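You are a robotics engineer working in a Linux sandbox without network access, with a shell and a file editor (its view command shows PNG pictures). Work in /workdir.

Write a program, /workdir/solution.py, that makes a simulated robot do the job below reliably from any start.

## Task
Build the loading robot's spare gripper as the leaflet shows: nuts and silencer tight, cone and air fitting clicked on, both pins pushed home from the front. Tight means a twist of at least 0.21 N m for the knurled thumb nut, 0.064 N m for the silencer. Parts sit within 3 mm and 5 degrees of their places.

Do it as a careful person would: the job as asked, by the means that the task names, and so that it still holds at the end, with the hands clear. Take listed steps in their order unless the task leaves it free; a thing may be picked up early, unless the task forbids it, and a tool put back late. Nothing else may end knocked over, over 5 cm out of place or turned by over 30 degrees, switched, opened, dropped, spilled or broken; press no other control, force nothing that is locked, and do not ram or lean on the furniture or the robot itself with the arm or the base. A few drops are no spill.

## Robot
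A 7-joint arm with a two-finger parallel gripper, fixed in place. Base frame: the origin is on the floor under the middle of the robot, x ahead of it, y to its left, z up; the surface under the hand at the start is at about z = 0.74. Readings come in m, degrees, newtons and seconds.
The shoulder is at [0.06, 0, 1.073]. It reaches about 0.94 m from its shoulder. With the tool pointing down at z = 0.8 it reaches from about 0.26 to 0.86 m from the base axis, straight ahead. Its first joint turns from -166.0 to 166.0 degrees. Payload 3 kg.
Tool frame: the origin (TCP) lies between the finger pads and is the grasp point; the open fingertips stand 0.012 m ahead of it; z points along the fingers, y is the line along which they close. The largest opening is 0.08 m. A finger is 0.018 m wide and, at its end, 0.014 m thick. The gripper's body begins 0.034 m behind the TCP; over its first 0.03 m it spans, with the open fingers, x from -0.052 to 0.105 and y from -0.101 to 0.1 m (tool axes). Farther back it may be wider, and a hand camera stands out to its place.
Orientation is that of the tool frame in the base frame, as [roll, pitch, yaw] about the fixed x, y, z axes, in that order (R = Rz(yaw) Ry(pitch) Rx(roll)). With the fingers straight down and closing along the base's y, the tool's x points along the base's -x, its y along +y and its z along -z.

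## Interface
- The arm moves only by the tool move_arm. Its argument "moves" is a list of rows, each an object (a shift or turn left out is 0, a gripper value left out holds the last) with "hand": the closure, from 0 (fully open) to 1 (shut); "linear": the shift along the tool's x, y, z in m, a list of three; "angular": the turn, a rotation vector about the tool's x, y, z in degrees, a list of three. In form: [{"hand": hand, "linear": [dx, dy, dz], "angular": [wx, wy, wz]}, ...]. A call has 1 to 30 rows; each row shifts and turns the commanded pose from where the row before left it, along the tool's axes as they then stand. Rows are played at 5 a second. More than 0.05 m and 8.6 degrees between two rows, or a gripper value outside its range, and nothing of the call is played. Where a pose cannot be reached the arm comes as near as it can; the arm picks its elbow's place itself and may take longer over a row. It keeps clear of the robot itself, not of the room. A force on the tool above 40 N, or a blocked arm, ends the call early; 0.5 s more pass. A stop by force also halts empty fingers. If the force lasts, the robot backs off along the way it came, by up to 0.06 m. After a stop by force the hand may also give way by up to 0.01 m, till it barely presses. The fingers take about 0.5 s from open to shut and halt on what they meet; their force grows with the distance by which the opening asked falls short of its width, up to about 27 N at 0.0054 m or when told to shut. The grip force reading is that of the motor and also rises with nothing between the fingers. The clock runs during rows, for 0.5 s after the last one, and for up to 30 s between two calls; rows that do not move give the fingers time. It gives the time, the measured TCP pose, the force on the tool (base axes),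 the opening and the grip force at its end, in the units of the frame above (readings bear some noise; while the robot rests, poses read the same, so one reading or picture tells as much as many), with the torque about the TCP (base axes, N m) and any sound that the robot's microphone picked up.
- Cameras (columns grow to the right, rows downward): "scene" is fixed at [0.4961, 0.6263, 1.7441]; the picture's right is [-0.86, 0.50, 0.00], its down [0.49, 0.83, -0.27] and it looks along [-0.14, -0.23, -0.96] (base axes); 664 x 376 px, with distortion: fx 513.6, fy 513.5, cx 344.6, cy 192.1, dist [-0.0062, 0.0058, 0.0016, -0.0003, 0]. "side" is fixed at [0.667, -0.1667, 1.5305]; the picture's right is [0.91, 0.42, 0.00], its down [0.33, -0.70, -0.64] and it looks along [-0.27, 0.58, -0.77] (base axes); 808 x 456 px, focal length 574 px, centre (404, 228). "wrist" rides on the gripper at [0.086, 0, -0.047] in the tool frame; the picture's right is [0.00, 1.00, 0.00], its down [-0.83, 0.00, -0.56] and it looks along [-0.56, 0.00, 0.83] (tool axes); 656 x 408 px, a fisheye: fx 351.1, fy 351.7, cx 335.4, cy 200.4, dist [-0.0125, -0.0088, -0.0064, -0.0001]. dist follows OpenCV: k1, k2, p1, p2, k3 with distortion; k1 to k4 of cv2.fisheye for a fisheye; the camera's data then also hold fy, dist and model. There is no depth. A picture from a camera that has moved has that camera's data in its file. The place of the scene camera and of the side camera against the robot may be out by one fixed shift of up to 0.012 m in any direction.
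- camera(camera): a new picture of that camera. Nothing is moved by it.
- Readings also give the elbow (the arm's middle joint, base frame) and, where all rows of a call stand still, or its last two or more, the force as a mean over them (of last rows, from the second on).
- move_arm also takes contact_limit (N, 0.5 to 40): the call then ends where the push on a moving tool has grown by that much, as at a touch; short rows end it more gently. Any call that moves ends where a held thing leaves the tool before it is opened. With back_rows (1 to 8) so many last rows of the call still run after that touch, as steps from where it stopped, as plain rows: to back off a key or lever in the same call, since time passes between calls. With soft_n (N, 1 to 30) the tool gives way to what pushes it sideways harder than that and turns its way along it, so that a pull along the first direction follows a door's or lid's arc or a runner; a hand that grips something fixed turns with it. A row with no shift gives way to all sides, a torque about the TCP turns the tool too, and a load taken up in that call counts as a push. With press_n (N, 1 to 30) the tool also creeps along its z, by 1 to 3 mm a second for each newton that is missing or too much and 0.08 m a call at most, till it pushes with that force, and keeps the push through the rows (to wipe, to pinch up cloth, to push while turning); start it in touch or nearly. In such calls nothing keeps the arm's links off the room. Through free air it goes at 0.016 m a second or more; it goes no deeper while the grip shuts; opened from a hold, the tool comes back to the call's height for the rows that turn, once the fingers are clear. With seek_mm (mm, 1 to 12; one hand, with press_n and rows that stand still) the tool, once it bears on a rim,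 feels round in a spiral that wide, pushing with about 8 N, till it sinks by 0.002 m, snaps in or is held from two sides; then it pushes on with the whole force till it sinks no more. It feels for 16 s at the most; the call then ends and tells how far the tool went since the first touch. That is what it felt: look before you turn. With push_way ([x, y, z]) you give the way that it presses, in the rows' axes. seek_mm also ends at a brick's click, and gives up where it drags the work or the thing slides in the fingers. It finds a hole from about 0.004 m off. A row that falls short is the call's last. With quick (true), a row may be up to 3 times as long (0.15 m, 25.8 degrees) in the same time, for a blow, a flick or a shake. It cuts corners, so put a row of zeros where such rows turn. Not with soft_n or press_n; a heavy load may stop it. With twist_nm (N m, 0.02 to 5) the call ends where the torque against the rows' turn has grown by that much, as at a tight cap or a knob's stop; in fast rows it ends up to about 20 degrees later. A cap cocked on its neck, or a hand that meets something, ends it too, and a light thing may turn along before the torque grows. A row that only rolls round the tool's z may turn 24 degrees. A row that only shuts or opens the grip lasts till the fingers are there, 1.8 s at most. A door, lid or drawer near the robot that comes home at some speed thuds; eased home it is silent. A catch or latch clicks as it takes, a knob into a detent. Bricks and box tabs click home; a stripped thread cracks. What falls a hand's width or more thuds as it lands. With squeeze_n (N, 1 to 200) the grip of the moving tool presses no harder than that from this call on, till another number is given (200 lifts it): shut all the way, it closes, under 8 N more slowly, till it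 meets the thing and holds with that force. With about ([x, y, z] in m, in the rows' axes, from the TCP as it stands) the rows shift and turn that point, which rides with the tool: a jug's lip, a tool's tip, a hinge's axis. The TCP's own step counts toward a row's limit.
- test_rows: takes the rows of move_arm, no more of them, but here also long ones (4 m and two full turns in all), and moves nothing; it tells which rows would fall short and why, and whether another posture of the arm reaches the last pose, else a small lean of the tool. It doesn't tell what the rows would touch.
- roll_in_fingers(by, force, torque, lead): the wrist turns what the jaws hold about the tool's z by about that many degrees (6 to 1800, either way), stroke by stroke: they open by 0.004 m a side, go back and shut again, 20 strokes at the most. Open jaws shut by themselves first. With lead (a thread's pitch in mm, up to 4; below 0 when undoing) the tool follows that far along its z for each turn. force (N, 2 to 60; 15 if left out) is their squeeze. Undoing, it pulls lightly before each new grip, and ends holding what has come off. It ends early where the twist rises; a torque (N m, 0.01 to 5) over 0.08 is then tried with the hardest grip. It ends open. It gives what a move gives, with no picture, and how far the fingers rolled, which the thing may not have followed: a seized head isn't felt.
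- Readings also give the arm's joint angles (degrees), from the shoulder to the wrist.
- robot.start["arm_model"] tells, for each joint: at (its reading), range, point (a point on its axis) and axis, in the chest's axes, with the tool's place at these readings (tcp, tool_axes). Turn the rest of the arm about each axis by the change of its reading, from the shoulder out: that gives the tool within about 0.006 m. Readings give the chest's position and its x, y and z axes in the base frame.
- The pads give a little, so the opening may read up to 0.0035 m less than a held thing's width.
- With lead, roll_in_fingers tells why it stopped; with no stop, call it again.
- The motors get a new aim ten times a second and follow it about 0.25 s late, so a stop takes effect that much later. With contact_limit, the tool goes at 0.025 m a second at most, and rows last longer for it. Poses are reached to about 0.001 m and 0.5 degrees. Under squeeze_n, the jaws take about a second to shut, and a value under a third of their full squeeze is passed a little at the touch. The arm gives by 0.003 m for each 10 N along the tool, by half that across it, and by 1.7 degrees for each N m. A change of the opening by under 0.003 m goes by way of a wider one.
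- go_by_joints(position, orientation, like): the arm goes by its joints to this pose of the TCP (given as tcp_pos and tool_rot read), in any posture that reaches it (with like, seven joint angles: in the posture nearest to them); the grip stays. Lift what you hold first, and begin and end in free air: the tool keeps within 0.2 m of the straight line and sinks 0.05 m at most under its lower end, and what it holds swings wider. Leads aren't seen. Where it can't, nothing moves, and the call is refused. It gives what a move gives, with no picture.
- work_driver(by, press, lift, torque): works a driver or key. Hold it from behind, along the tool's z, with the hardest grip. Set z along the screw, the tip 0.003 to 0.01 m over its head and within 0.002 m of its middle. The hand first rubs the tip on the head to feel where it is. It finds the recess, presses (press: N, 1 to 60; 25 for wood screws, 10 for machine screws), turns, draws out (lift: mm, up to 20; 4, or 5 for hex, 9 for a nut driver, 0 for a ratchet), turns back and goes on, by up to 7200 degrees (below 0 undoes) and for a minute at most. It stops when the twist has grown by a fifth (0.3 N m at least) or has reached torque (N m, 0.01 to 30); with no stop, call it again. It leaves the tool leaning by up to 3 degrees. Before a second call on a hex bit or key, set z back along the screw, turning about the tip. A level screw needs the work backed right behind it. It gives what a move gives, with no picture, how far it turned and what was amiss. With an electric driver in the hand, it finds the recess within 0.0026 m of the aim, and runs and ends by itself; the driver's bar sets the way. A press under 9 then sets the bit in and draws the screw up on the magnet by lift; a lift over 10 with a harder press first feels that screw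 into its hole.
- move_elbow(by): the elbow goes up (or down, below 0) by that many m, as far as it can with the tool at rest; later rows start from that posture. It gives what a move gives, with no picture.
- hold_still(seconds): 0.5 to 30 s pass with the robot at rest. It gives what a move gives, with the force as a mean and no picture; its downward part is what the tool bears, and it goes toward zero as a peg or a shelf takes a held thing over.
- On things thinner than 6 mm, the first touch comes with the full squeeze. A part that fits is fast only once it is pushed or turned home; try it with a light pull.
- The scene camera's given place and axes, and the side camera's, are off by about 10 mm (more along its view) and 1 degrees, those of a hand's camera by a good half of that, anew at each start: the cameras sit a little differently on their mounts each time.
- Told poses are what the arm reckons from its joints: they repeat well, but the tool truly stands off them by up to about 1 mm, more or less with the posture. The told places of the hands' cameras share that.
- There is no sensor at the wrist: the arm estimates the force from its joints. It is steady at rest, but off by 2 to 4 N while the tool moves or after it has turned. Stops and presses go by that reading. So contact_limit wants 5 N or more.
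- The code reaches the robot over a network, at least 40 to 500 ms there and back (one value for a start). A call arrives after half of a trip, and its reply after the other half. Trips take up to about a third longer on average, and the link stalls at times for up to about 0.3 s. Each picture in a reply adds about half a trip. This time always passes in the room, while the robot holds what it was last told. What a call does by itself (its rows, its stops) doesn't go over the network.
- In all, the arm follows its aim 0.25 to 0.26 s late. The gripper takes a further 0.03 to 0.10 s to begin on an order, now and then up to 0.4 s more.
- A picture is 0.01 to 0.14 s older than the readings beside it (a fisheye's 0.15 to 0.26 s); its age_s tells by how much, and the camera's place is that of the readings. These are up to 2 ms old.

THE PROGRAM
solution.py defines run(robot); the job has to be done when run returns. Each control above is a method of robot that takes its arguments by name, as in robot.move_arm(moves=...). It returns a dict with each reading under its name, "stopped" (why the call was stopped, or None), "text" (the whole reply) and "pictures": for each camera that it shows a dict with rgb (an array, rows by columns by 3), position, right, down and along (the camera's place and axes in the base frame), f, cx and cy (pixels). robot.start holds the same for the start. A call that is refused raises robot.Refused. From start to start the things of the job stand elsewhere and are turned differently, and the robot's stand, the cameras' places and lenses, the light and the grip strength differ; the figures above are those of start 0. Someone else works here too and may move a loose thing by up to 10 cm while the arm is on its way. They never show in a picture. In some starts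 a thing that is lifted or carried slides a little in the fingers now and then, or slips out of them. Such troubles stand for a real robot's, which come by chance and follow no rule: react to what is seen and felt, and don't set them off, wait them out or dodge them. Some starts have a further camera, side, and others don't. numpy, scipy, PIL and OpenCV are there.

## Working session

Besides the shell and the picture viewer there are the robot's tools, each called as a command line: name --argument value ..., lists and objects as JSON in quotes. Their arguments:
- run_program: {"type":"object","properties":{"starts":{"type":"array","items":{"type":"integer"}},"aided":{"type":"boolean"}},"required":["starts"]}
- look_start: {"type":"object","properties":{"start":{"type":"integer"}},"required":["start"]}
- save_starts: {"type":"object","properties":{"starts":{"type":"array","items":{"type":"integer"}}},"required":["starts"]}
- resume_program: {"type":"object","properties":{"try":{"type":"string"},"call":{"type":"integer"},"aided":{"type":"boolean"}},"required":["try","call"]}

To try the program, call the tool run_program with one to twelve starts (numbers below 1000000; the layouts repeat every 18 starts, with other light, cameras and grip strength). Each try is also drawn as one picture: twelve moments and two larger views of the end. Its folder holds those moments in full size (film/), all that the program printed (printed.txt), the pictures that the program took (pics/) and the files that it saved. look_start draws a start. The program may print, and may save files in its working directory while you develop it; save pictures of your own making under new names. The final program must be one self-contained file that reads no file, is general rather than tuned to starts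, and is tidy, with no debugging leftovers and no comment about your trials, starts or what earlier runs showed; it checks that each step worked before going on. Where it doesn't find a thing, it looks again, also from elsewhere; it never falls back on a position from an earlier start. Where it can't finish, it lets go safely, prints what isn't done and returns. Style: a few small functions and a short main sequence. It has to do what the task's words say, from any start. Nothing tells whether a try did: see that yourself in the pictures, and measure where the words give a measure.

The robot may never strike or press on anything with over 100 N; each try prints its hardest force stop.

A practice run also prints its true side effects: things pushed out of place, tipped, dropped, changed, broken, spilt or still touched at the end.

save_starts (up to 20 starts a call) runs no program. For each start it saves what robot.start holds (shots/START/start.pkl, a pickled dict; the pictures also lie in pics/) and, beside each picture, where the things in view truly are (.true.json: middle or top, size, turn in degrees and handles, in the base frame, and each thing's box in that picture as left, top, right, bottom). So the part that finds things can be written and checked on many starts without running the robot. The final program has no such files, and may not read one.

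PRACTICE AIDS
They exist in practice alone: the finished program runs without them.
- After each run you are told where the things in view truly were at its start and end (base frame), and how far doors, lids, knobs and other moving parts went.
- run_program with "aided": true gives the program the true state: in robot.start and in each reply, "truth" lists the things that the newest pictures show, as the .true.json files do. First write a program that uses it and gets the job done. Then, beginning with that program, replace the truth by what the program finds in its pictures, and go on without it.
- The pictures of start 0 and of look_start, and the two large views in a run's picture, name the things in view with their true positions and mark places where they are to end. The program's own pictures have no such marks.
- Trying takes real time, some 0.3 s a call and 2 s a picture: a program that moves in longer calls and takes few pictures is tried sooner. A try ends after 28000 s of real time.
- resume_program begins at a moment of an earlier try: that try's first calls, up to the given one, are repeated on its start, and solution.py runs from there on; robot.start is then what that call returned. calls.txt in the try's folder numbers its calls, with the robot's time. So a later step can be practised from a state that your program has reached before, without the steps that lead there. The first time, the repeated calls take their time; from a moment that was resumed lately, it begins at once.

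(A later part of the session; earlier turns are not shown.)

run_program --starts '[312,313,314,315,316,317,318,319,320,321,322,323]'

```text
start 312: the program ran to its end; ended at 1691 s after 864 calls; force stops 1, the hardest at 40 N; side effects: none; picture: runs/021_start312/film.png
truly, at the start (base frame, m): seal collar middle [0.215, 0.584, 0.744], turned 132.0 degrees; cylinder barrel middle [0.53, 0.483, 0.769], turned -12.0 degrees; piston middle [0.418, 0.602, 0.796], turned -167.0 degrees; return spring middle [0.385, 0.33, 0.756], turned 170.0 degrees; gripper head middle [0.192, 0.458, 0.758], turned 124.0 degrees; rod bush middle [0.334, 0.697, 0.759], turned 87.0 degrees; gripper jaw middle [0.472, 0.523, 0.782], turned 62.0 degrees; lock pin middle [0.424, 0.269, 0.756], turned -45.0 degrees; jaw pad middle [0.513, 0.16, 0.757], turned 130.0 degrees; gripper jaw middle [0.506, 0.368, 0.782], turned 131.0 degrees; lock pin middle [0.466, 0.227, 0.756], turned -45.0 degrees; jaw pad middle [0.302, 0.364, 0.757], turned -68.0 degrees; drive cone middle [0.205, 0.8, 0.754], turned -7.0 degrees; knurled thumb nut middle [0.119, 0.635, 0.75], turned -62.0 degrees; knurled thumb nut middle [0.125, 0.761, 0.75], turned -5.0 degrees; air fitting middle [0.657, 0.3, 0.752], turned -167.0 degrees
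truly, at the end (base frame, m): seal collar middle [0.378, 0.492, 0.776], turned 38.0 degrees; cylinder barrel middle [0.378, 0.492, 0.809], turned 119.0 degrees; piston middle [0.379, 0.492, 0.844], turned -174.0 degrees; return spring middle [0.379, 0.49, 0.818], turned -144.0 degrees; gripper head middle [0.379, 0.491, 0.857], turned 135.0 degrees; rod bush middle [0.379, 0.492, 0.86], turned 154.0 degrees; gripper jaw middle [0.401, 0.47, 0.895], turned -45.0 degrees; lock pin middle [0.392, 0.46, 0.864], turned -43.0 degrees; jaw pad middle [0.357, 0.513, 0.925], turned 135.0 degrees; gripper jaw middle [0.357, 0.513, 0.895], turned 135.0 degrees; lock pin middle [0.347, 0.504, 0.864], turned -47.0 degrees; jaw pad middle [0.401, 0.47, 0.925], turned -45.0 degrees; drive cone middle [0.379, 0.492, 0.9], turned 11.0 degrees; knurled thumb nut middle [0.322, 0.548, 0.863], turned -3.0 degrees; knurled thumb nut middle [0.435, 0.435, 0.863], turned 43.0 degrees; air fitting middle [0.298, 0.496, 0.781], turned -137.0 degrees
Trying again: the fingers did not close on the fitting.
Trying again: the silencer slipped out of the fingers.
The gripper is built.

start 313: the program ran to its end; ended at 1416 s after 758 calls; force stops 2, the hardest at 40 N; side effects: none; picture: runs/021_start313/film.png
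truly, at the start (base frame, m): seal collar middle [0.008, 0.755, 0.744], turned 168.0 degrees; cylinder barrel middle [0.115, 0.527, 0.769], turned -153.0 degrees; piston middle [-0.055, 0.677, 0.796], turned 79.0 degrees; return spring middle [0.379, 0.362, 0.756], turned 109.0 degrees; gripper head middle [0.219, 0.345, 0.758], turned -43.0 degrees; rod bush middle [0.256, 0.668, 0.759], turned -175.0 degrees; gripper jaw middle [0.533, 0.328, 0.786], turned 66.0 degrees; lock pin middle [0.353, 0.269, 0.756], turned -45.0 degrees; jaw pad middle [0.487, 0.255, 0.757], turned -63.0 degrees; gripper jaw middle [0.469, 0.52, 0.782], turned 83.0 degrees; lock pin middle [0.395, 0.227, 0.756], turned -45.0 degrees; jaw pad middle [0.368, 0.601, 0.757], turned 23.0 degrees; drive cone middle [0.133, 0.765, 0.754], turned 151.0 degrees; knurled thumb nut middle [0.146, 0.664, 0.75], turned -26.0 degrees; knurled thumb nut middle [-0.028, 0.599, 0.75], turned -74.0 degrees; air fitting middle [0.6, 0.363, 0.748], turned -48.0 degrees
truly, at the end (base frame, m): seal collar middle [0.308, 0.491, 0.776], turned 153.0 degrees; cylinder barrel middle [0.307, 0.492, 0.809], turned -163.0 degrees; piston middle [0.307, 0.492, 0.844], turned 53.0 degrees; return spring middle [0.307, 0.493, 0.818], turned 59.0 degrees; gripper head middle [0.308, 0.491, 0.857], turned -45.0 degrees; rod bush middle [0.308, 0.492, 0.86], turned 180.0 degrees; gripper jaw middle [0.286, 0.513, 0.895], turned 135.0 degrees; lock pin middle [0.276, 0.504, 0.864], turned -48.0 degrees; jaw pad middle [0.286, 0.513, 0.925], turned -45.0 degrees; gripper jaw middle [0.33, 0.469, 0.895], turned 135.0 degrees; lock pin middle [0.321, 0.46, 0.864], turned -44.0 degrees; jaw pad middle [0.33, 0.469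, 0.925], turned 136.0 degrees; drive cone middle [0.307, 0.492, 0.9], turned 145.0 degrees; knurled thumb nut middle [0.364, 0.435, 0.863], turned 11.0 degrees; knurled thumb nut middle [0.251, 0.548, 0.863], turned -29.0 degrees; air fitting middle [0.227, 0.496, 0.781], turned -106.0 degrees
The gripper is built.

start 314: the program ran to its end; ended at 1305 s after 808 calls; force stops 0; side effects: none; picture: runs/021_start314/film.png
truly, at the start (base frame, m): seal collar middle [0.691, 0.482, 0.744], turned 170.0 degrees; cylinder barrel middle [0.586, 0.345, 0.769], turned 70.0 degrees; piston middle [0.693, 0.331, 0.796], turned -109.0 degrees; return spring middle [0.373, 0.528, 0.756], turned 151.0 degrees; gripper head middle [0.419, 0.168, 0.758], turned 93.0 degrees; rod bush middle [0.351, 0.265, 0.759], turned -159.0 degrees; gripper jaw middle [0.481, -0.224, 0.782], turned 104.0 degrees; lock pin middle [0.44, -0.059, 0.756], turned -90.0 degrees; jaw pad middle [0.528, -0.1, 0.757], turned 132.0 degrees; gripper jaw middle [0.665, 0.138, 0.782], turned -107.0 degrees; lock pin middle [0.44, -0.119, 0.756], turned -90.0 degrees; jaw pad middle [0.565, -0.163, 0.757], turned -85.0 degrees; drive cone middle [0.52, 0.403, 0.754], turned -88.0 degrees; knurled thumb nut middle [0.488, 0.285, 0.75], turned -74.0 degrees; knurled thumb nut middle [0.448, 0.443, 0.75], turned -103.0 degrees; air fitting middle [0.64, -0.17, 0.765], turned -90.0 degrees
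truly, at the end (base frame, m): seal collar middle [0.565, 0.129, 0.776], turned 158.0 degrees; cylinder barrel middle [0.566, 0.13, 0.809], turned 67.0 degrees; piston middle [0.566, 0.131, 0.844], turned -134.0 degrees; return spring middle [0.566, 0.131, 0.818], turned 103.0 degrees; gripper head middle [0.566, 0.131, 0.857], turned 90.0 degrees; rod bush middle [0.566, 0.131, 0.86], turned -135.0 degrees; gripper jaw middle [0.566, 0.162, 0.895], turned -90.0 degrees; lock pin middle [0.553, 0.099, 0.864], turned -88.0 degrees; jaw pad middle [0.566, 0.099, 0.925], turned 90.0 degrees; gripper jaw middle [0.566, 0.099, 0.895], turned -90.0 degrees; lock pin middle [0.553, 0.161, 0.864], turned -90.0 degrees; jaw pad middle [0.565, 0.161, 0.925], turned -90.0 degrees; drive cone middle [0.566, 0.131, 0.9], turned -121.0 degrees; knurled thumb nut middle [0.565, 0.05, 0.863], turned 8.0 degrees; knurled thumb nut middle [0.565, 0.21, 0.863], turned -46.0 degrees; air fitting middle [0.511, 0.19, 0.781], turned -23.0 degrees
Trying again: the jaw slipped out of the fingers.
Trying again: the pin slipped out of the fingers.
The gripper is built.

start 315: the program ran to its end; ended at 1347 s after 799 calls; force stops 1, the hardest at 40 N; side effects: none; picture: runs/021_start315/film.png
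truly, at the start (base frame, m): seal collar middle [0.148, 0.703, 0.744], turned -73.0 degrees; cylinder barrel middle [0.126, 0.432, 0.769], turned 13.0 degrees; piston middle [0.418, 0.571, 0.796], turned -21.0 degrees; return spring middle [0.354, 0.603, 0.756], turned -147.0 degrees; gripper head middle [0.292, 0.289, 0.758], turned -38.0 degrees; rod bush middle [0.27, 0.543, 0.759], turned 157.0 degrees; gripper jaw middle [0.713, 0.353, 0.782], turned -170.0 degrees; lock pin middle [0.424, 0.198, 0.756], turned -45.0 degrees; jaw pad middle [0.235, 0.507, 0.757], turned -111.0 degrees; gripper jaw middle [0.394, 0.124, 0.782], turned 25.0 degrees; lock pin middle [0.466, 0.156, 0.756], turned -45.0 degrees; jaw pad middle [0.617, 0.135, 0.757], turned 5.0 degrees; drive cone middle [0.252, 0.608, 0.754], turned -25.0 degrees; knurled thumb nut middle [0.045, 0.473, 0.75], turned -39.0 degrees; knurled thumb nut middle [0.179, 0.543, 0.75], turned -57.0 degrees; air fitting middle [0.666, 0.297, 0.748], turned 135.0 degrees
truly, at the end (base frame, m): seal collar middle [0.378, 0.42, 0.776], turned -82.0 degrees; cylinder barrel middle [0.378, 0.421, 0.809], turned 4.0 degrees; piston middle [0.378, 0.422, 0.844], turned -22.0 degrees; return spring middle [0.378, 0.421, 0.818], turned 168.0 degrees; gripper head middle [0.378, 0.421, 0.857], turned -45.0 degrees; rod bush middle [0.378, 0.422, 0.86], turned -159.0 degrees; gripper jaw middle [0.4, 0.399, 0.895], turned 135.0 degrees; lock pin middle [0.347, 0.434, 0.864], turned -48.0 degrees; jaw pad middle [0.4, 0.4, 0.925], turned -45.0 degrees; gripper jaw middle [0.357, 0.443, 0.895], turned 134.0 degrees; lock pin middle [0.392, 0.39, 0.864], turned -42.0 degrees; jaw pad middle [0.357, 0.443, 0.925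], turned 134.0 degrees; drive cone middle [0.378, 0.422, 0.9], turned -48.0 degrees; knurled thumb nut middle [0.322, 0.477, 0.863], turned 10.0 degrees; knurled thumb nut middle [0.435, 0.364, 0.863], turned -32.0 degrees; air fitting middle [0.298, 0.425, 0.781], turned 90.0 degrees
The gripper is built.

start 316: the program ran to its end; ended at 1218 s after 764 calls; force stops 0; side effects: none; picture: runs/021_start316/film.png
truly, at the start (base frame, m): seal collar middle [0.456, 0.503, 0.744], turned 119.0 degrees; cylinder barrel middle [0.618, 0.229, 0.769], turned 95.0 degrees; piston middle [0.345, 0.474, 0.796], turned -24.0 degrees; return spring middle [0.317, 0.181, 0.756], turned 30.0 degrees; gripper head middle [0.38, 0.138, 0.758], turned -85.0 degrees; rod bush middle [0.588, 0.334, 0.759], turned 2.0 degrees; gripper jaw middle [0.514, -0.183, 0.782], turned -138.0 degrees; lock pin middle [0.39, -0.059, 0.756], turned -90.0 degrees; jaw pad middle [0.662, -0.022, 0.757], turned -125.0 degrees; gripper jaw middle [0.643, 0.056, 0.782], turned 132.0 degrees; lock pin middle [0.39, -0.119, 0.756], turned -90.0 degrees; jaw pad middle [0.613, 0.163, 0.757], turned -40.0 degrees; drive cone middle [0.447, 0.397, 0.754], turned 82.0 degrees; knurled thumb nut middle [0.372, 0.299, 0.75], turned -129.0 degrees; knurled thumb nut middle [0.394, 0.387, 0.75], turned -76.0 degrees; air fitting middle [0.57, -0.161, 0.762], turned 93.0 degrees
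truly, at the end (base frame, m): seal collar middle [0.516, 0.13, 0.776], turned 101.0 degrees; cylinder barrel middle [0.515, 0.13, 0.809], turned 97.0 degrees; piston middle [0.515, 0.13, 0.844], turned -61.0 degrees; return spring middle [0.516, 0.129, 0.818], turned 58.0 degrees; gripper head middle [0.516, 0.129, 0.857], turned -90.0 degrees; rod bush middle [0.515, 0.13, 0.86], turned 76.0 degrees; gripper jaw middle [0.516, 0.16, 0.895], turned -90.0 degrees; lock pin middle [0.503, 0.161, 0.864], turned -92.0 degrees; jaw pad middle [0.516, 0.161, 0.925], turned -90.0 degrees; gripper jaw middle [0.516, 0.098, 0.895], turned -90.0 degrees; lock pin middle [0.503, 0.098, 0.864], turned -89.0 degrees; jaw pad middle [0.516, 0.098, 0.925], turned -90.0 degrees; drive cone middle [0.515, 0.13, 0.9], turned 68.0 degrees; knurled thumb nut middle [0.515, 0.21, 0.863], turned -87.0 degrees; knurled thumb nut middle [0.515, 0.05, 0.863], turned -22.0 degrees; air fitting middle [0.461, 0.19, 0.781], turned -154.0 degrees
The gripper is built.

start 317: the program ran to its end; ended at 1564 s after 806 calls; force stops 2, the hardest at 40 N; side effects: none; picture: runs/021_start317/film.png
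truly, at the start (base frame, m): seal collar middle [0.36, 0.428, 0.744], turned -112.0 degrees; cylinder barrel middle [0.593, -0.028, 0.769], turned -6.0 degrees; piston middle [0.689, 0.124, 0.796], turned 111.0 degrees; return spring middle [0.641, 0.055, 0.756], turned 164.0 degrees; gripper head middle [0.362, 0.141, 0.758], turned -64.0 degrees; rod bush middle [0.567, 0.254, 0.759], turned 7.0 degrees; gripper jaw middle [0.669, -0.014, 0.782], turned -99.0 degrees; lock pin middle [0.39, -0.159, 0.756], turned -90.0 degrees; jaw pad middle [0.733, -0.145, 0.757], turned 46.0 degrees; gripper jaw middle [0.495, -0.297, 0.782], turned 83.0 degrees; lock pin middle [0.39, -0.219, 0.756], turned -90.0 degrees; jaw pad middle [0.507, -0.349, 0.757], turned -17.0 degrees; drive cone middle [0.598, 0.398, 0.754], turned 131.0 degrees; knurled thumb nut middle [0.426, 0.301, 0.75], turned 99.0 degrees; knurled thumb nut middle [0.439, 0.369, 0.75], turned -99.0 degrees; air fitting middle [0.59, -0.27, 0.765], turned -90.0 degrees
truly, at the end (base frame, m): seal collar middle [0.515, 0.03, 0.776], turned -143.0 degrees; cylinder barrel middle [0.515, 0.03, 0.809], turned 76.0 degrees; piston middle [0.515, 0.031, 0.844], turned 98.0 degrees; return spring middle [0.515, 0.031, 0.818], turned -155.0 degrees; gripper head middle [0.515, 0.031, 0.857], turned -90.0 degrees; rod bush middle [0.515, 0.031, 0.86], turned 40.0 degrees; gripper jaw middle [0.515, 0.062, 0.895], turned -90.0 degrees; lock pin middle [0.502, 0.062, 0.864], turned -93.0 degrees; jaw pad middle [0.515, -0.001, 0.925], turned 90.0 degrees; gripper jaw middle [0.515, -0.001, 0.895], turned -90.0 degrees; lock pin middle [0.502, -0.001, 0.864], turned -88.0 degrees; jaw pad middle [0.515,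 0.061, 0.925], turned 90.0 degrees; drive cone middle [0.515, 0.031, 0.9], turned 78.0 degrees; knurled thumb nut middle [0.515, 0.11, 0.863], turned 140.0 degrees; knurled thumb nut middle [0.515, -0.05, 0.863], turned -48.0 degrees; air fitting middle [0.461, 0.09, 0.781], turned -9.0 degrees
The gripper is built.

start 318: the program ran to its end; ended at 1816 s after 993 calls; force stops 0; side effects: none; picture: runs/021_start318/film.png
truly, at the start (base frame, m): seal collar middle [0.108, 0.525, 0.744], turned 27.0 degrees; cylinder barrel middle [0.233, 0.616, 0.769], turned 160.0 degrees; piston middle [0.195, 0.807, 0.796], turned 125.0 degrees; return spring middle [0.201, 0.538, 0.756], turned 156.0 degrees; gripper head middle [0.221, 0.385, 0.758], turned -36.0 degrees; rod bush middle [0.275, 0.564, 0.759], turned -178.0 degrees; gripper jaw middle [0.636, 0.394, 0.782], turned 143.0 degrees; lock pin middle [0.374, 0.195, 0.756], turned 140.0 degrees; jaw pad middle [0.311, 0.272, 0.757], turned 67.0 degrees; gripper jaw middle [0.459, 0.451, 0.756], turned 44.0 degrees; lock pin middle [0.431, 0.191, 0.756], turned -45.0 degrees; jaw pad middle [0.49, 0.28, 0.757], turned 1.0 degrees; drive cone middle [0.139, 0.711, 0.754], turned 60.0 degrees; knurled thumb nut middle [0.143, 0.58, 0.75], turned -43.0 degrees; knurled thumb nut middle [0.032, 0.558, 0.75], turned -12.0 degrees; air fitting middle [0.608, 0.297, 0.765], turned -45.0 degrees
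truly, at the end (base frame, m): seal collar middle [0.343, 0.456, 0.776], turned 62.0 degrees; cylinder barrel middle [0.343, 0.457, 0.809], turned 161.0 degrees; piston middle [0.344, 0.457, 0.844], turned 155.0 degrees; return spring middle [0.344, 0.459, 0.818], turned -126.0 degrees; gripper head middle [0.343, 0.457, 0.857], turned -45.0 degrees; rod bush middle [0.344, 0.457, 0.86], turned 153.0 degrees; gripper jaw middle [0.321, 0.479, 0.895], turned 135.0 degrees; lock pin middle [0.312, 0.47, 0.864], turned -46.0 degrees; jaw pad middle [0.366, 0.435, 0.925], turned 135.0 degrees; gripper jaw middle [0.365, 0.435, 0.895], turned 135.0 degrees; lock pin middle [0.356, 0.426, 0.864], turned -43.0 degrees; jaw pad middle [0.321, 0.479, 0.925], turned -45.0 degrees; drive cone middle [0.344, 0.457, 0.9], turned 115.0 degrees; knurled thumb nut middle [0.4, 0.4, 0.863], turned -6.0 degrees; knurled thumb nut middle [0.286, 0.513, 0.863], turned 43.0 degrees; air fitting middle [0.262, 0.46, 0.782], turned 110.0 degrees
Trying again: the spring is not to be found.
Trying again: the fingers did not close on the cone.
The gripper is built.

start 319: the program ran to its end; ended at 3564 s after 1414 calls; force stops 0; side effects: grip silencer on the floor; picture: runs/021_start319/film.png
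truly, at the start (base frame, m): seal collar middle [0.408, 0.551, 0.744], turned 96.0 degrees; cylinder barrel middle [0.213, 0.503, 0.769], turned -69.0 degrees; piston middle [0.132, 0.74, 0.796], turned 136.0 degrees; return spring middle [0.08, 0.489, 0.756], turned -161.0 degrees; gripper head middle [0.286, 0.339, 0.758], turned -47.0 degrees; rod bush middle [0.146, 0.58, 0.759], turned 63.0 degrees; gripper jaw middle [0.383, 0.134, 0.782], turned -145.0 degrees; lock pin middle [0.424, 0.199, 0.756], turned -45.0 degrees; jaw pad middle [0.691, 0.377, 0.757], turned -62.0 degrees; gripper jaw middle [0.52, 0.239, 0.782], turned 108.0 degrees; lock pin middle [0.466, 0.156, 0.756], turned -45.0 degrees; jaw pad middle [0.62, 0.178, 0.757], turned 57.0 degrees; drive cone middle [0.161, 0.655, 0.754], turned -43.0 degrees; knurled thumb nut middle [0.154, 0.435, 0.75], turned -50.0 degrees; knurled thumb nut middle [0.049, 0.59, 0.75], turned -60.0 degrees; air fitting middle [0.643, 0.262, 0.765], turned -45.0 degrees
truly, at the end (base frame, m): seal collar middle [0.408, 0.551, 0.744], turned 96.0 degrees; cylinder barrel middle [0.213, 0.503, 0.769], turned -69.0 degrees; piston middle [0.132, 0.74, 0.796], turned 136.0 degrees; return spring middle [0.08, 0.489, 0.756], turned -161.0 degrees; gripper head middle [0.286, 0.339, 0.758], turned -47.0 degrees; rod bush middle [0.146, 0.58, 0.759], turned 63.0 degrees; gripper jaw middle [0.383, 0.134, 0.782], turned -145.0 degrees; lock pin middle [0.424, 0.199, 0.756], turned -45.0 degrees; jaw pad middle [0.691, 0.377, 0.757], turned -62.0 degrees; gripper jaw middle [0.52, 0.239, 0.782], turned 108.0 degrees; lock pin middle [0.466, 0.156, 0.756], turned -45.0 degrees; jaw pad middle [0.62, 0.178, 0.757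], turned 57.0 degrees; drive cone middle [0.161, 0.655, 0.754], turned -43.0 degrees; knurled thumb nut middle [0.154, 0.435, 0.75], turned -50.0 degrees; knurled thumb nut middle [0.049, 0.59, 0.75], turned -60.0 degrees; air fitting middle [0.298, 0.425, 0.781], turned -65.0 degrees
Trying again: the silencer slipped out of the fingers.
Trying again: the silencer is not to be found.
Trying again: the silencer is not to be found.
Trying again: the silencer is not to be found.
Trying again: the silencer is not to be found.
Trying again: the silencer is not to be found.
Trying again: the silencer is not to be found.
Trying again: the silencer is not to be found.
Trying again: the silencer is not to be found.
Trying again: the silencer is not to be found.
Stopped: the silencer is not in its place.
Not fitted: silencer, collar, barrel, piston, spring, head, nut, nut, bush, cone, jaw, jaw, pin, pin, pad, pad.

start 320: the program ran to its end; ended at 1428 s after 848 calls; force stops 4, the hardest at 40 N; side effects: none; picture: runs/021_start320/film.png
truly, at the start (base frame, m): seal collar middle [0.373, -0.009, 0.744], turned -171.0 degrees; cylinder barrel middle [0.562, -0.052, 0.769], turned -101.0 degrees; piston middle [0.503, -0.325, 0.796], turned -19.0 degrees; return spring middle [0.567, -0.154, 0.756], turned 21.0 degrees; gripper head middle [0.325, -0.195, 0.758], turned 165.0 degrees; rod bush middle [0.43, -0.362, 0.759], turned 41.0 degrees; gripper jaw middle [0.09, -0.5, 0.782], turned 59.0 degrees; lock pin middle [0.042, -0.374, 0.748], turned -68.0 degrees; jaw pad middle [0.355, -0.504, 0.757], turned -133.0 degrees; gripper jaw middle [0.403, -0.399, 0.782], turned -103.0 degrees; lock pin middle [0.015, -0.466, 0.756],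 turned -135.0 degrees; jaw pad middle [0.29, -0.581, 0.757], turned 32.0 degrees; drive cone middle [0.493, -0.253, 0.754], turned 154.0 degrees; knurled thumb nut middle [0.473, -0.163, 0.75], turned -140.0 degrees; knurled thumb nut middle [0.469, -0.055, 0.75], turned 164.0 degrees; air fitting middle [0.12, -0.643, 0.765], turned -135.0 degrees
truly, at the end (base frame, m): seal collar middle [0.279, -0.379, 0.776], turned 176.0 degrees; cylinder barrel middle [0.28, -0.378, 0.809], turned -86.0 degrees; piston middle [0.28, -0.379, 0.844], turned -31.0 degrees; return spring middle [0.28, -0.379, 0.818], turned -11.0 degrees; gripper head middle [0.279, -0.378, 0.857], turned -135.0 degrees; rod bush middle [0.28, -0.379, 0.86], turned 56.0 degrees; gripper jaw middle [0.302, -0.356, 0.895], turned -135.0 degrees; lock pin middle [0.249, -0.391, 0.864], turned 53.0 degrees; jaw pad middle [0.258, -0.4, 0.925], turned -135.0 degrees; gripper jaw middle [0.258, -0.4, 0.895], turned -135.0 degrees; lock pin middle [0.293, -0.347, 0.864], turned -137.0 degrees; jaw pad middle [0.302, -0.357, 0.925], turned 45.0 degrees; drive cone middle [0.28, -0.379, 0.9], turned 126.0 degrees; knurled thumb nut middle [0.223, -0.435, 0.863], turned -77.0 degrees; knurled thumb nut middle [0.336, -0.322, 0.863], turned -136.0 degrees; air fitting middle [0.284, -0.298, 0.781], turned -4.0 degrees
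The gripper is built.

start 321: the program ran to its end; ended at 4171 s after 2215 calls; force stops 2, the hardest at 40 N; side effects: grip pin0 on the floor; picture: runs/021_start321/film.png
truly, at the start (base frame, m): seal collar middle [0.013, 0.541, 0.744], turned 179.0 degrees; cylinder barrel middle [0.241, 0.599, 0.769], turned -98.0 degrees; piston middle [0.183, 0.527, 0.796], turned -41.0 degrees; return spring middle [0.13, 0.482, 0.756], turned 53.0 degrees; gripper head middle [0.26, 0.291, 0.758], turned 114.0 degrees; rod bush middle [0.176, 0.432, 0.759], turned -29.0 degrees; gripper jaw middle [0.444, 0.547, 0.782], turned -36.0 degrees; lock pin middle [0.398, 0.205, 0.751], turned -119.0 degrees; jaw pad middle [0.617, 0.394, 0.757], turned 5.0 degrees; gripper jaw middle [0.541, 0.451, 0.782], turned -37.0 degrees; lock pin middle [0.466, 0.156, 0.756], turned -45.0 degrees; jaw pad middle [0.769, 0.324, 0.757], turned 5.0 degrees; drive cone middle [0.142, 0.56, 0.754], turned -58.0 degrees; knurled thumb nut middle [0.109, 0.527, 0.75], turned -45.0 degrees; knurled thumb nut middle [0.073, 0.603, 0.75], turned 123.0 degrees; air fitting middle [0.623, 0.287, 0.762], turned -51.0 degrees
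truly, at the end (base frame, m): seal collar middle [0.379, 0.421, 0.776], turned 145.0 degrees; cylinder barrel middle [0.378, 0.422, 0.809], turned -115.0 degrees; piston middle [0.378, 0.421, 0.844], turned -60.0 degrees; return spring middle [0.378, 0.421, 0.818], turned 39.0 degrees; gripper head middle [0.379, 0.421, 0.857], turned 135.0 degrees; rod bush middle [0.379, 0.421, 0.86], turned 2.0 degrees; gripper jaw middle [0.4, 0.399, 0.895], turned -45.0 degrees; lock pin middle [0.174, 0.215, 0.037], turned 97.0 degrees; jaw pad middle [0.617, 0.394, 0.757], turned 5.0 degrees; gripper jaw middle [0.357, 0.443, 0.895], turned -45.0 degrees; lock pin middle [0.348, 0.434, 0.864], turned -47.0 degrees; jaw pad middle [0.769, 0.324, 0.757], turned 5.0 degrees; drive cone middle [0.378, 0.421, 0.9], turned -92.0 degrees; knurled thumb nut middle [0.435, 0.364, 0.863], turned 23.0 degrees; knurled thumb nut middle [0.322, 0.477, 0.863], turned 164.0 degrees; air fitting middle [0.298, 0.425, 0.781], turned 0.0 degrees
Trying again: the pin is not to be found.
Trying again: the pin is not to be found.
Trying again: the pin is not to be found.
Trying again: the pin is not to be found.
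Trying again: the pin is not to be found.
Trying again: the pin is not to be found.
Trying again: the pin is not to be found.
Trying again: the pin is not to be found.
Trying again: the pin is not to be found.
Trying again: the pin is not to be found.
Stopped: the pin is not in its place.
Not fitted: pin, pad, pad.

start 322: the program ran to its end; ended at 1260 s after 828 calls; force stops 0; side effects: none; picture: runs/021_start322/film.png
truly, at the start (base frame, m): seal collar middle [0.503, 0.357, 0.744], turned -173.0 degrees; cylinder barrel middle [0.804, 0.01, 0.769], turned -126.0 degrees; piston middle [0.762, 0.142, 0.796], turned 10.0 degrees; return spring middle [0.696, 0.368, 0.756], turned -29.0 degrees; gripper head middle [0.507, 0.003, 0.758], turned 109.0 degrees; rod bush middle [0.785, 0.232, 0.759], turned -178.0 degrees; gripper jaw middle [0.726, 0.081, 0.782], turned -27.0 degrees; lock pin middle [0.54, -0.259, 0.756], turned -90.0 degrees; jaw pad middle [0.81, -0.18, 0.757], turned -89.0 degrees; gripper jaw middle [0.633, -0.323, 0.782], turned 177.0 degrees; lock pin middle [0.54, -0.319, 0.756], turned -90.0 degrees; jaw pad middle [0.799, -0.102, 0.757], turned 134.0 degrees; drive cone middle [0.688, 0.189, 0.754], turned -119.0 degrees; knurled thumb nut middle [0.638, 0.117, 0.75], turned -101.0 degrees; knurled thumb nut middle [0.533, 0.273, 0.75], turned -84.0 degrees; air fitting middle [0.74, -0.37, 0.765], turned -90.0 degrees
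truly, at the end (base frame, m): seal collar middle [0.665, -0.07, 0.776], turned 178.0 degrees; cylinder barrel middle [0.665, -0.069, 0.809], turned -88.0 degrees; piston middle [0.666, -0.069, 0.844], turned -2.0 degrees; return spring middle [0.666, -0.069, 0.818], turned -85.0 degrees; gripper head middle [0.665, -0.07, 0.857], turned 90.0 degrees; rod bush middle [0.665, -0.069, 0.86], turned -134.0 degrees; gripper jaw middle [0.665, -0.101, 0.895], turned -90.0 degrees; lock pin middle [0.653, -0.101, 0.864], turned -88.0 degrees; jaw pad middle [0.665, -0.039, 0.925], turned -90.0 degrees; gripper jaw middle [0.665, -0.039, 0.895], turned -90.0 degrees; lock pin middle [0.653, -0.039, 0.864], turned -92.0 degrees; jaw pad middle [0.665, -0.101, 0.925], turned -90.0 degrees; drive cone middle [0.666, -0.069, 0.9], turned -170.0 degrees; knurled thumb nut middle [0.665, -0.15, 0.863], turned 39.0 degrees; knurled thumb nut middle [0.665, 0.01, 0.863], turned -19.0 degrees; air fitting middle [0.611, -0.01, 0.781], turned -41.0 degrees
The gripper is built.

start 323: the program ran to its end; ended at 1754 s after 956 calls; force stops 0; side effects: none; picture: runs/021_start323/film.png
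truly, at the start (base frame, m): seal collar middle [0.407, 0.582, 0.744], turned -69.0 degrees; cylinder barrel middle [0.242, 0.493, 0.769], turned 110.0 degrees; piston middle [0.205, 0.432, 0.796], turned 121.0 degrees; return spring middle [0.557, 0.222, 0.756], turned 129.0 degrees; gripper head middle [0.319, 0.273, 0.758], turned -43.0 degrees; rod bush middle [0.355, 0.664, 0.759], turned 9.0 degrees; gripper jaw middle [0.562, 0.055, 0.782], turned 120.0 degrees; lock pin middle [0.459, 0.163, 0.756], turned -45.0 degrees; jaw pad middle [0.698, 0.307, 0.757], turned -69.0 degrees; gripper jaw middle [0.445, 0.491, 0.782], turned -12.0 degrees; lock pin middle [0.502, 0.121, 0.756], turned -45.0 degrees; jaw pad middle [0.251, 0.269, 0.757], turned 48.0 degrees; drive cone middle [0.238, 0.64, 0.754], turned 129.0 degrees; knurled thumb nut middle [0.13, 0.421, 0.75], turned -30.0 degrees; knurled thumb nut middle [0.112, 0.557, 0.75], turned -44.0 degrees; air fitting middle [0.679, 0.226, 0.765], turned -45.0 degrees
truly, at the end (base frame, m): seal collar middle [0.414, 0.386, 0.776], turned -45.0 degrees; cylinder barrel middle [0.414, 0.386, 0.809], turned 88.0 degrees; piston middle [0.415, 0.386, 0.844], turned 87.0 degrees; return spring middle [0.416, 0.387, 0.818], turned 153.0 degrees; gripper head middle [0.414, 0.386, 0.857], turned -45.0 degrees; rod bush middle [0.415, 0.386, 0.86], turned 69.0 degrees; gripper jaw middle [0.392, 0.408, 0.895], turned -45.0 degrees; lock pin middle [0.383, 0.399, 0.864], turned -47.0 degrees; jaw pad middle [0.393, 0.408, 0.925], turned -45.0 degrees; gripper jaw middle [0.436, 0.364, 0.895], turned -45.0 degrees; lock pin middle [0.427, 0.356, 0.864], turned -43.0 degrees; jaw pad middle [0.436, 0.364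, 0.925], turned -45.0 degrees; drive cone middle [0.415, 0.386, 0.9], turned 92.0 degrees; knurled thumb nut middle [0.47, 0.329, 0.863], turned 111.0 degrees; knurled thumb nut middle [0.357, 0.442, 0.863], turned 0.0 degrees; air fitting middle [0.333, 0.39, 0.781], turned 25.0 degrees
Trying again: the spring slipped out of the fingers.
Trying again: the head slipped out of the fingers.
Trying again: the nut slipped out of the fingers.
Trying again: the nut slipped out of the fingers.
The gripper is built.
```

```bash
cd /workdir; cmp solution.py bak/solution_021.py && echo same; ls runs/021_start321 | head; ls runs/021_start321/pics | wc -l; head -3 runs/021_start321/calls.txt | cut -c1-300; grep -n -i "thud\|heard\|left the tool" runs/021_start321/calls.txt | cut -c1-220 | head -20; echo; grep -n -i "thud\|heard\|left the tool" runs/021_start319/calls.txt | cut -c1-220 | head
```

```text
same
calls.txt
film
film.png
pics
printed.txt
solution.py
1404
1 1.1 s move_arm
2 4.4 s go_by_joints
3 6.3 s move_arm
```

View /workdir/runs/021_start321/film.png

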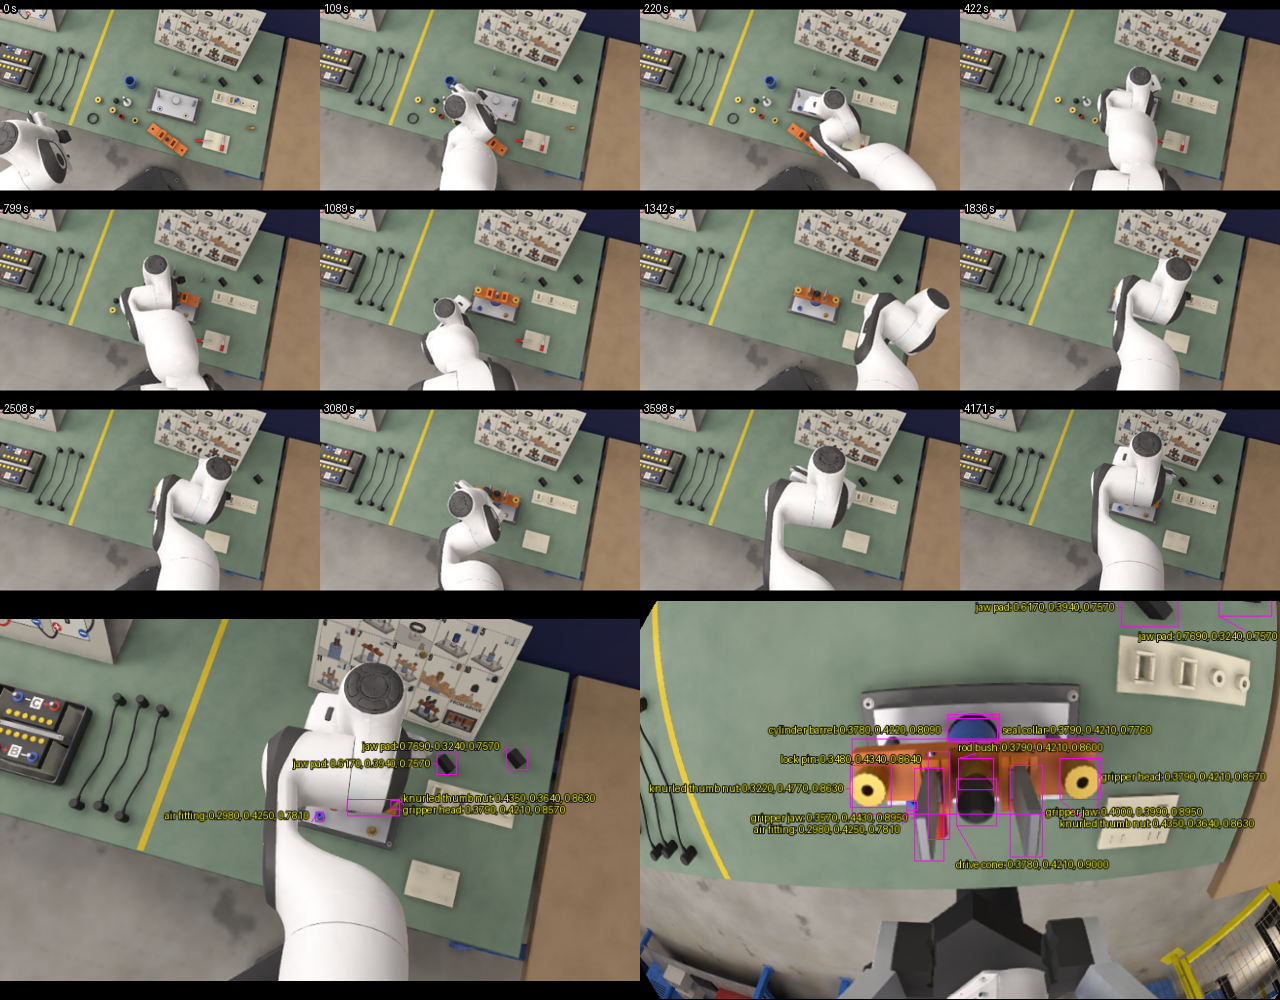

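```bash
cd /workdir; ls runs/021_start321/pics | sed -n '1,6p'; awk '$2>1255 && $2<1480 {printf "%s:%s:%s ", $1, int($2), substr($4,1,4)}' runs/021_start321/calls.txt | fold -w 220; echo; cat dev/mont.py
```

```text
000_scene.json
000_scene.png
000_side.json
000_side.png
000_wrist.json
000_wrist.png
691:1255:go_b 692:1258:move 693:1259:came 694:1263:test 695:1264:move 696:1265:move 697:1269:move 698:1271:move 699:1273:move 700:1274:move 701:1278:move 702:1279:came 703:1282:move 704:1284:move 705:1296:move 706:1297:m
ove 707:1299:move 708:1301:move 709:1302:move 710:1304:move 711:1305:move 712:1308:move 713:1308:came 714:1311:move 715:1312:came 716:1316:move 717:1317:came 718:1318:move 719:1321:go_b 720:1324:move 721:1324:came 722:13
27:move 723:1328:came 724:1331:move 725:1331:came 726:1335:move 727:1335:came 728:1337:move 729:1339:go_b 730:1342:move 731:1342:came 732:1345:move 733:1346:came 734:1349:move 735:1350:came 736:1352:move 737:1354:go_b 73
8:1357:move 739:1357:came 740:1362:move 741:1362:came 742:1365:move 743:1365:came 744:1367:move 745:1369:go_b 746:1371:move 747:1372:came 748:1375:move 749:1375:came 750:1378:move 751:1379:came 752:1382:move 753:1383:cam
e 754:1395:move 755:1395:came 756:1399:test 757:1401:move 758:1402:move 759:1403:move 760:1405:move 761:1407:move 762:1408:move 763:1410:move 764:1414:move 765:1415:came 766:1418:move 767:1425:move 768:1427:move 769:1428
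:move 770:1430:move 771:1431:move 772:1434:move 773:1435:came 774:1437:move 775:1439:go_b 776:1442:move 777:1442:came 778:1445:move 779:1445:came 780:1449:move 781:1449:came 782:1452:move 783:1453:came 784:1456:move 785:
1456:came 786:1458:move 787:1461:go_b 788:1463:move 789:1463:came 790:1467:move 791:1467:came 792:1471:move 793:1471:came 794:1473:move 795:1476:go_b 796:1478:move 797:1479:came 
import sys, cv2, numpy as np
def mont(files, out, cols=2, w=None, scale=None):
    ims=[cv2.imread(f) if isinstance(f,str) else f for f in files]
    if w: ims=[cv2.resize(i,(w,int(i.shape[0]*w/i.shape[1])),interpolation=cv2.INTER_AREA if w<i.shape[1] else cv2.INTER_CUBIC) for i in ims]
    if scale: ims=[cv2.resize(i,None,fx=scale,fy=scale,interpolation=cv2.INTER_CUBIC) for i in ims]
    H=max(i.shape[0] for i in ims); W=max(i.shape[1] for i in ims)
    rows=(len(ims)+cols-1)//cols
    o=np.zeros((rows*H,cols*W,3),np.uint8)
    for k,i in enumerate(ims):
        o[k//cols*H:k//cols*H+i.shape[0],k%cols*W:k%cols*W+i.shape[1]]=i
    cv2.imwrite(out,o)
if __name__=='__main__':
    mont(sys.argv[3:],sys.argv[1],int(sys.argv[2]))
```

```bash
cd /workdir; ls; ls runs/021_start321 | head; ls runs/021_start321/pics | head -80; wc -l src/*.py
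```

```text
__pycache__
bak
dev
pics
runs
shots
solution.py
src
start0
calls.txt
film
film.png
pics
printed.txt
solution.py
000_scene.json
000_scene.png
000_side.json
000_side.png
000_wrist.json
000_wrist.png
005_wrist.json
005_wrist.png
007_wrist.json
007_wrist.png
010_wrist.json
010_wrist.png
012_wrist.json
012_wrist.png
015_wrist.json
015_wrist.png
017_wrist.json
017_wrist.png
020_wrist.json
020_wrist.png
022_wrist.json
022_wrist.png
025_wrist.json
025_wrist.png
027_wrist.json
027_wrist.png
030_wrist.json
030_wrist.png
032_wrist.json
032_wrist.png
035_wrist.json
035_wrist.png
037_wrist.json
037_wrist.png
040_wrist.json
040_wrist.png
043_wrist.json
043_wrist.png
056_wrist.json
056_wrist.png
070_wrist.json
070_wrist.png
072_wrist.json
072_wrist.png
085_wrist.json
085_wrist.png
096_wrist.json
096_wrist.png
1000_wrist.json
1000_wrist.png
1002_wrist.json
1002_wrist.png
1004_wrist.json
1004_wrist.png
1006_wrist.json
1006_wrist.png
1008_wrist.json
1008_wrist.png
1010_wrist.json
1010_wrist.png
1012_wrist.json
1012_wrist.png
1014_wrist.json
1014_wrist.png
1016_wrist.json
1016_wrist.png
1018_wrist.json
1018_wrist.png
1020_wrist.json
1020_wrist.png
1024_wrist.json
1024_wrist.png
1026_wrist.json
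1026_wrist.png
1028_wrist.json
1028_wrist.png
1030_wrist.json
1030_wrist.png
1032_wrist.json
1032_wrist.png
  204 src/a_geom.py
   73 src/b_parts.py
  192 src/c_view.py
  166 src/d_arm.py
  113 src/e_base.py
  250 src/f_find.py
   26 src/g_steps.py
  191 src/h_plan.py
  131 src/i_cell.py
  273 src/j_handle.py
  230 src/k_build.py
 1849 total
```

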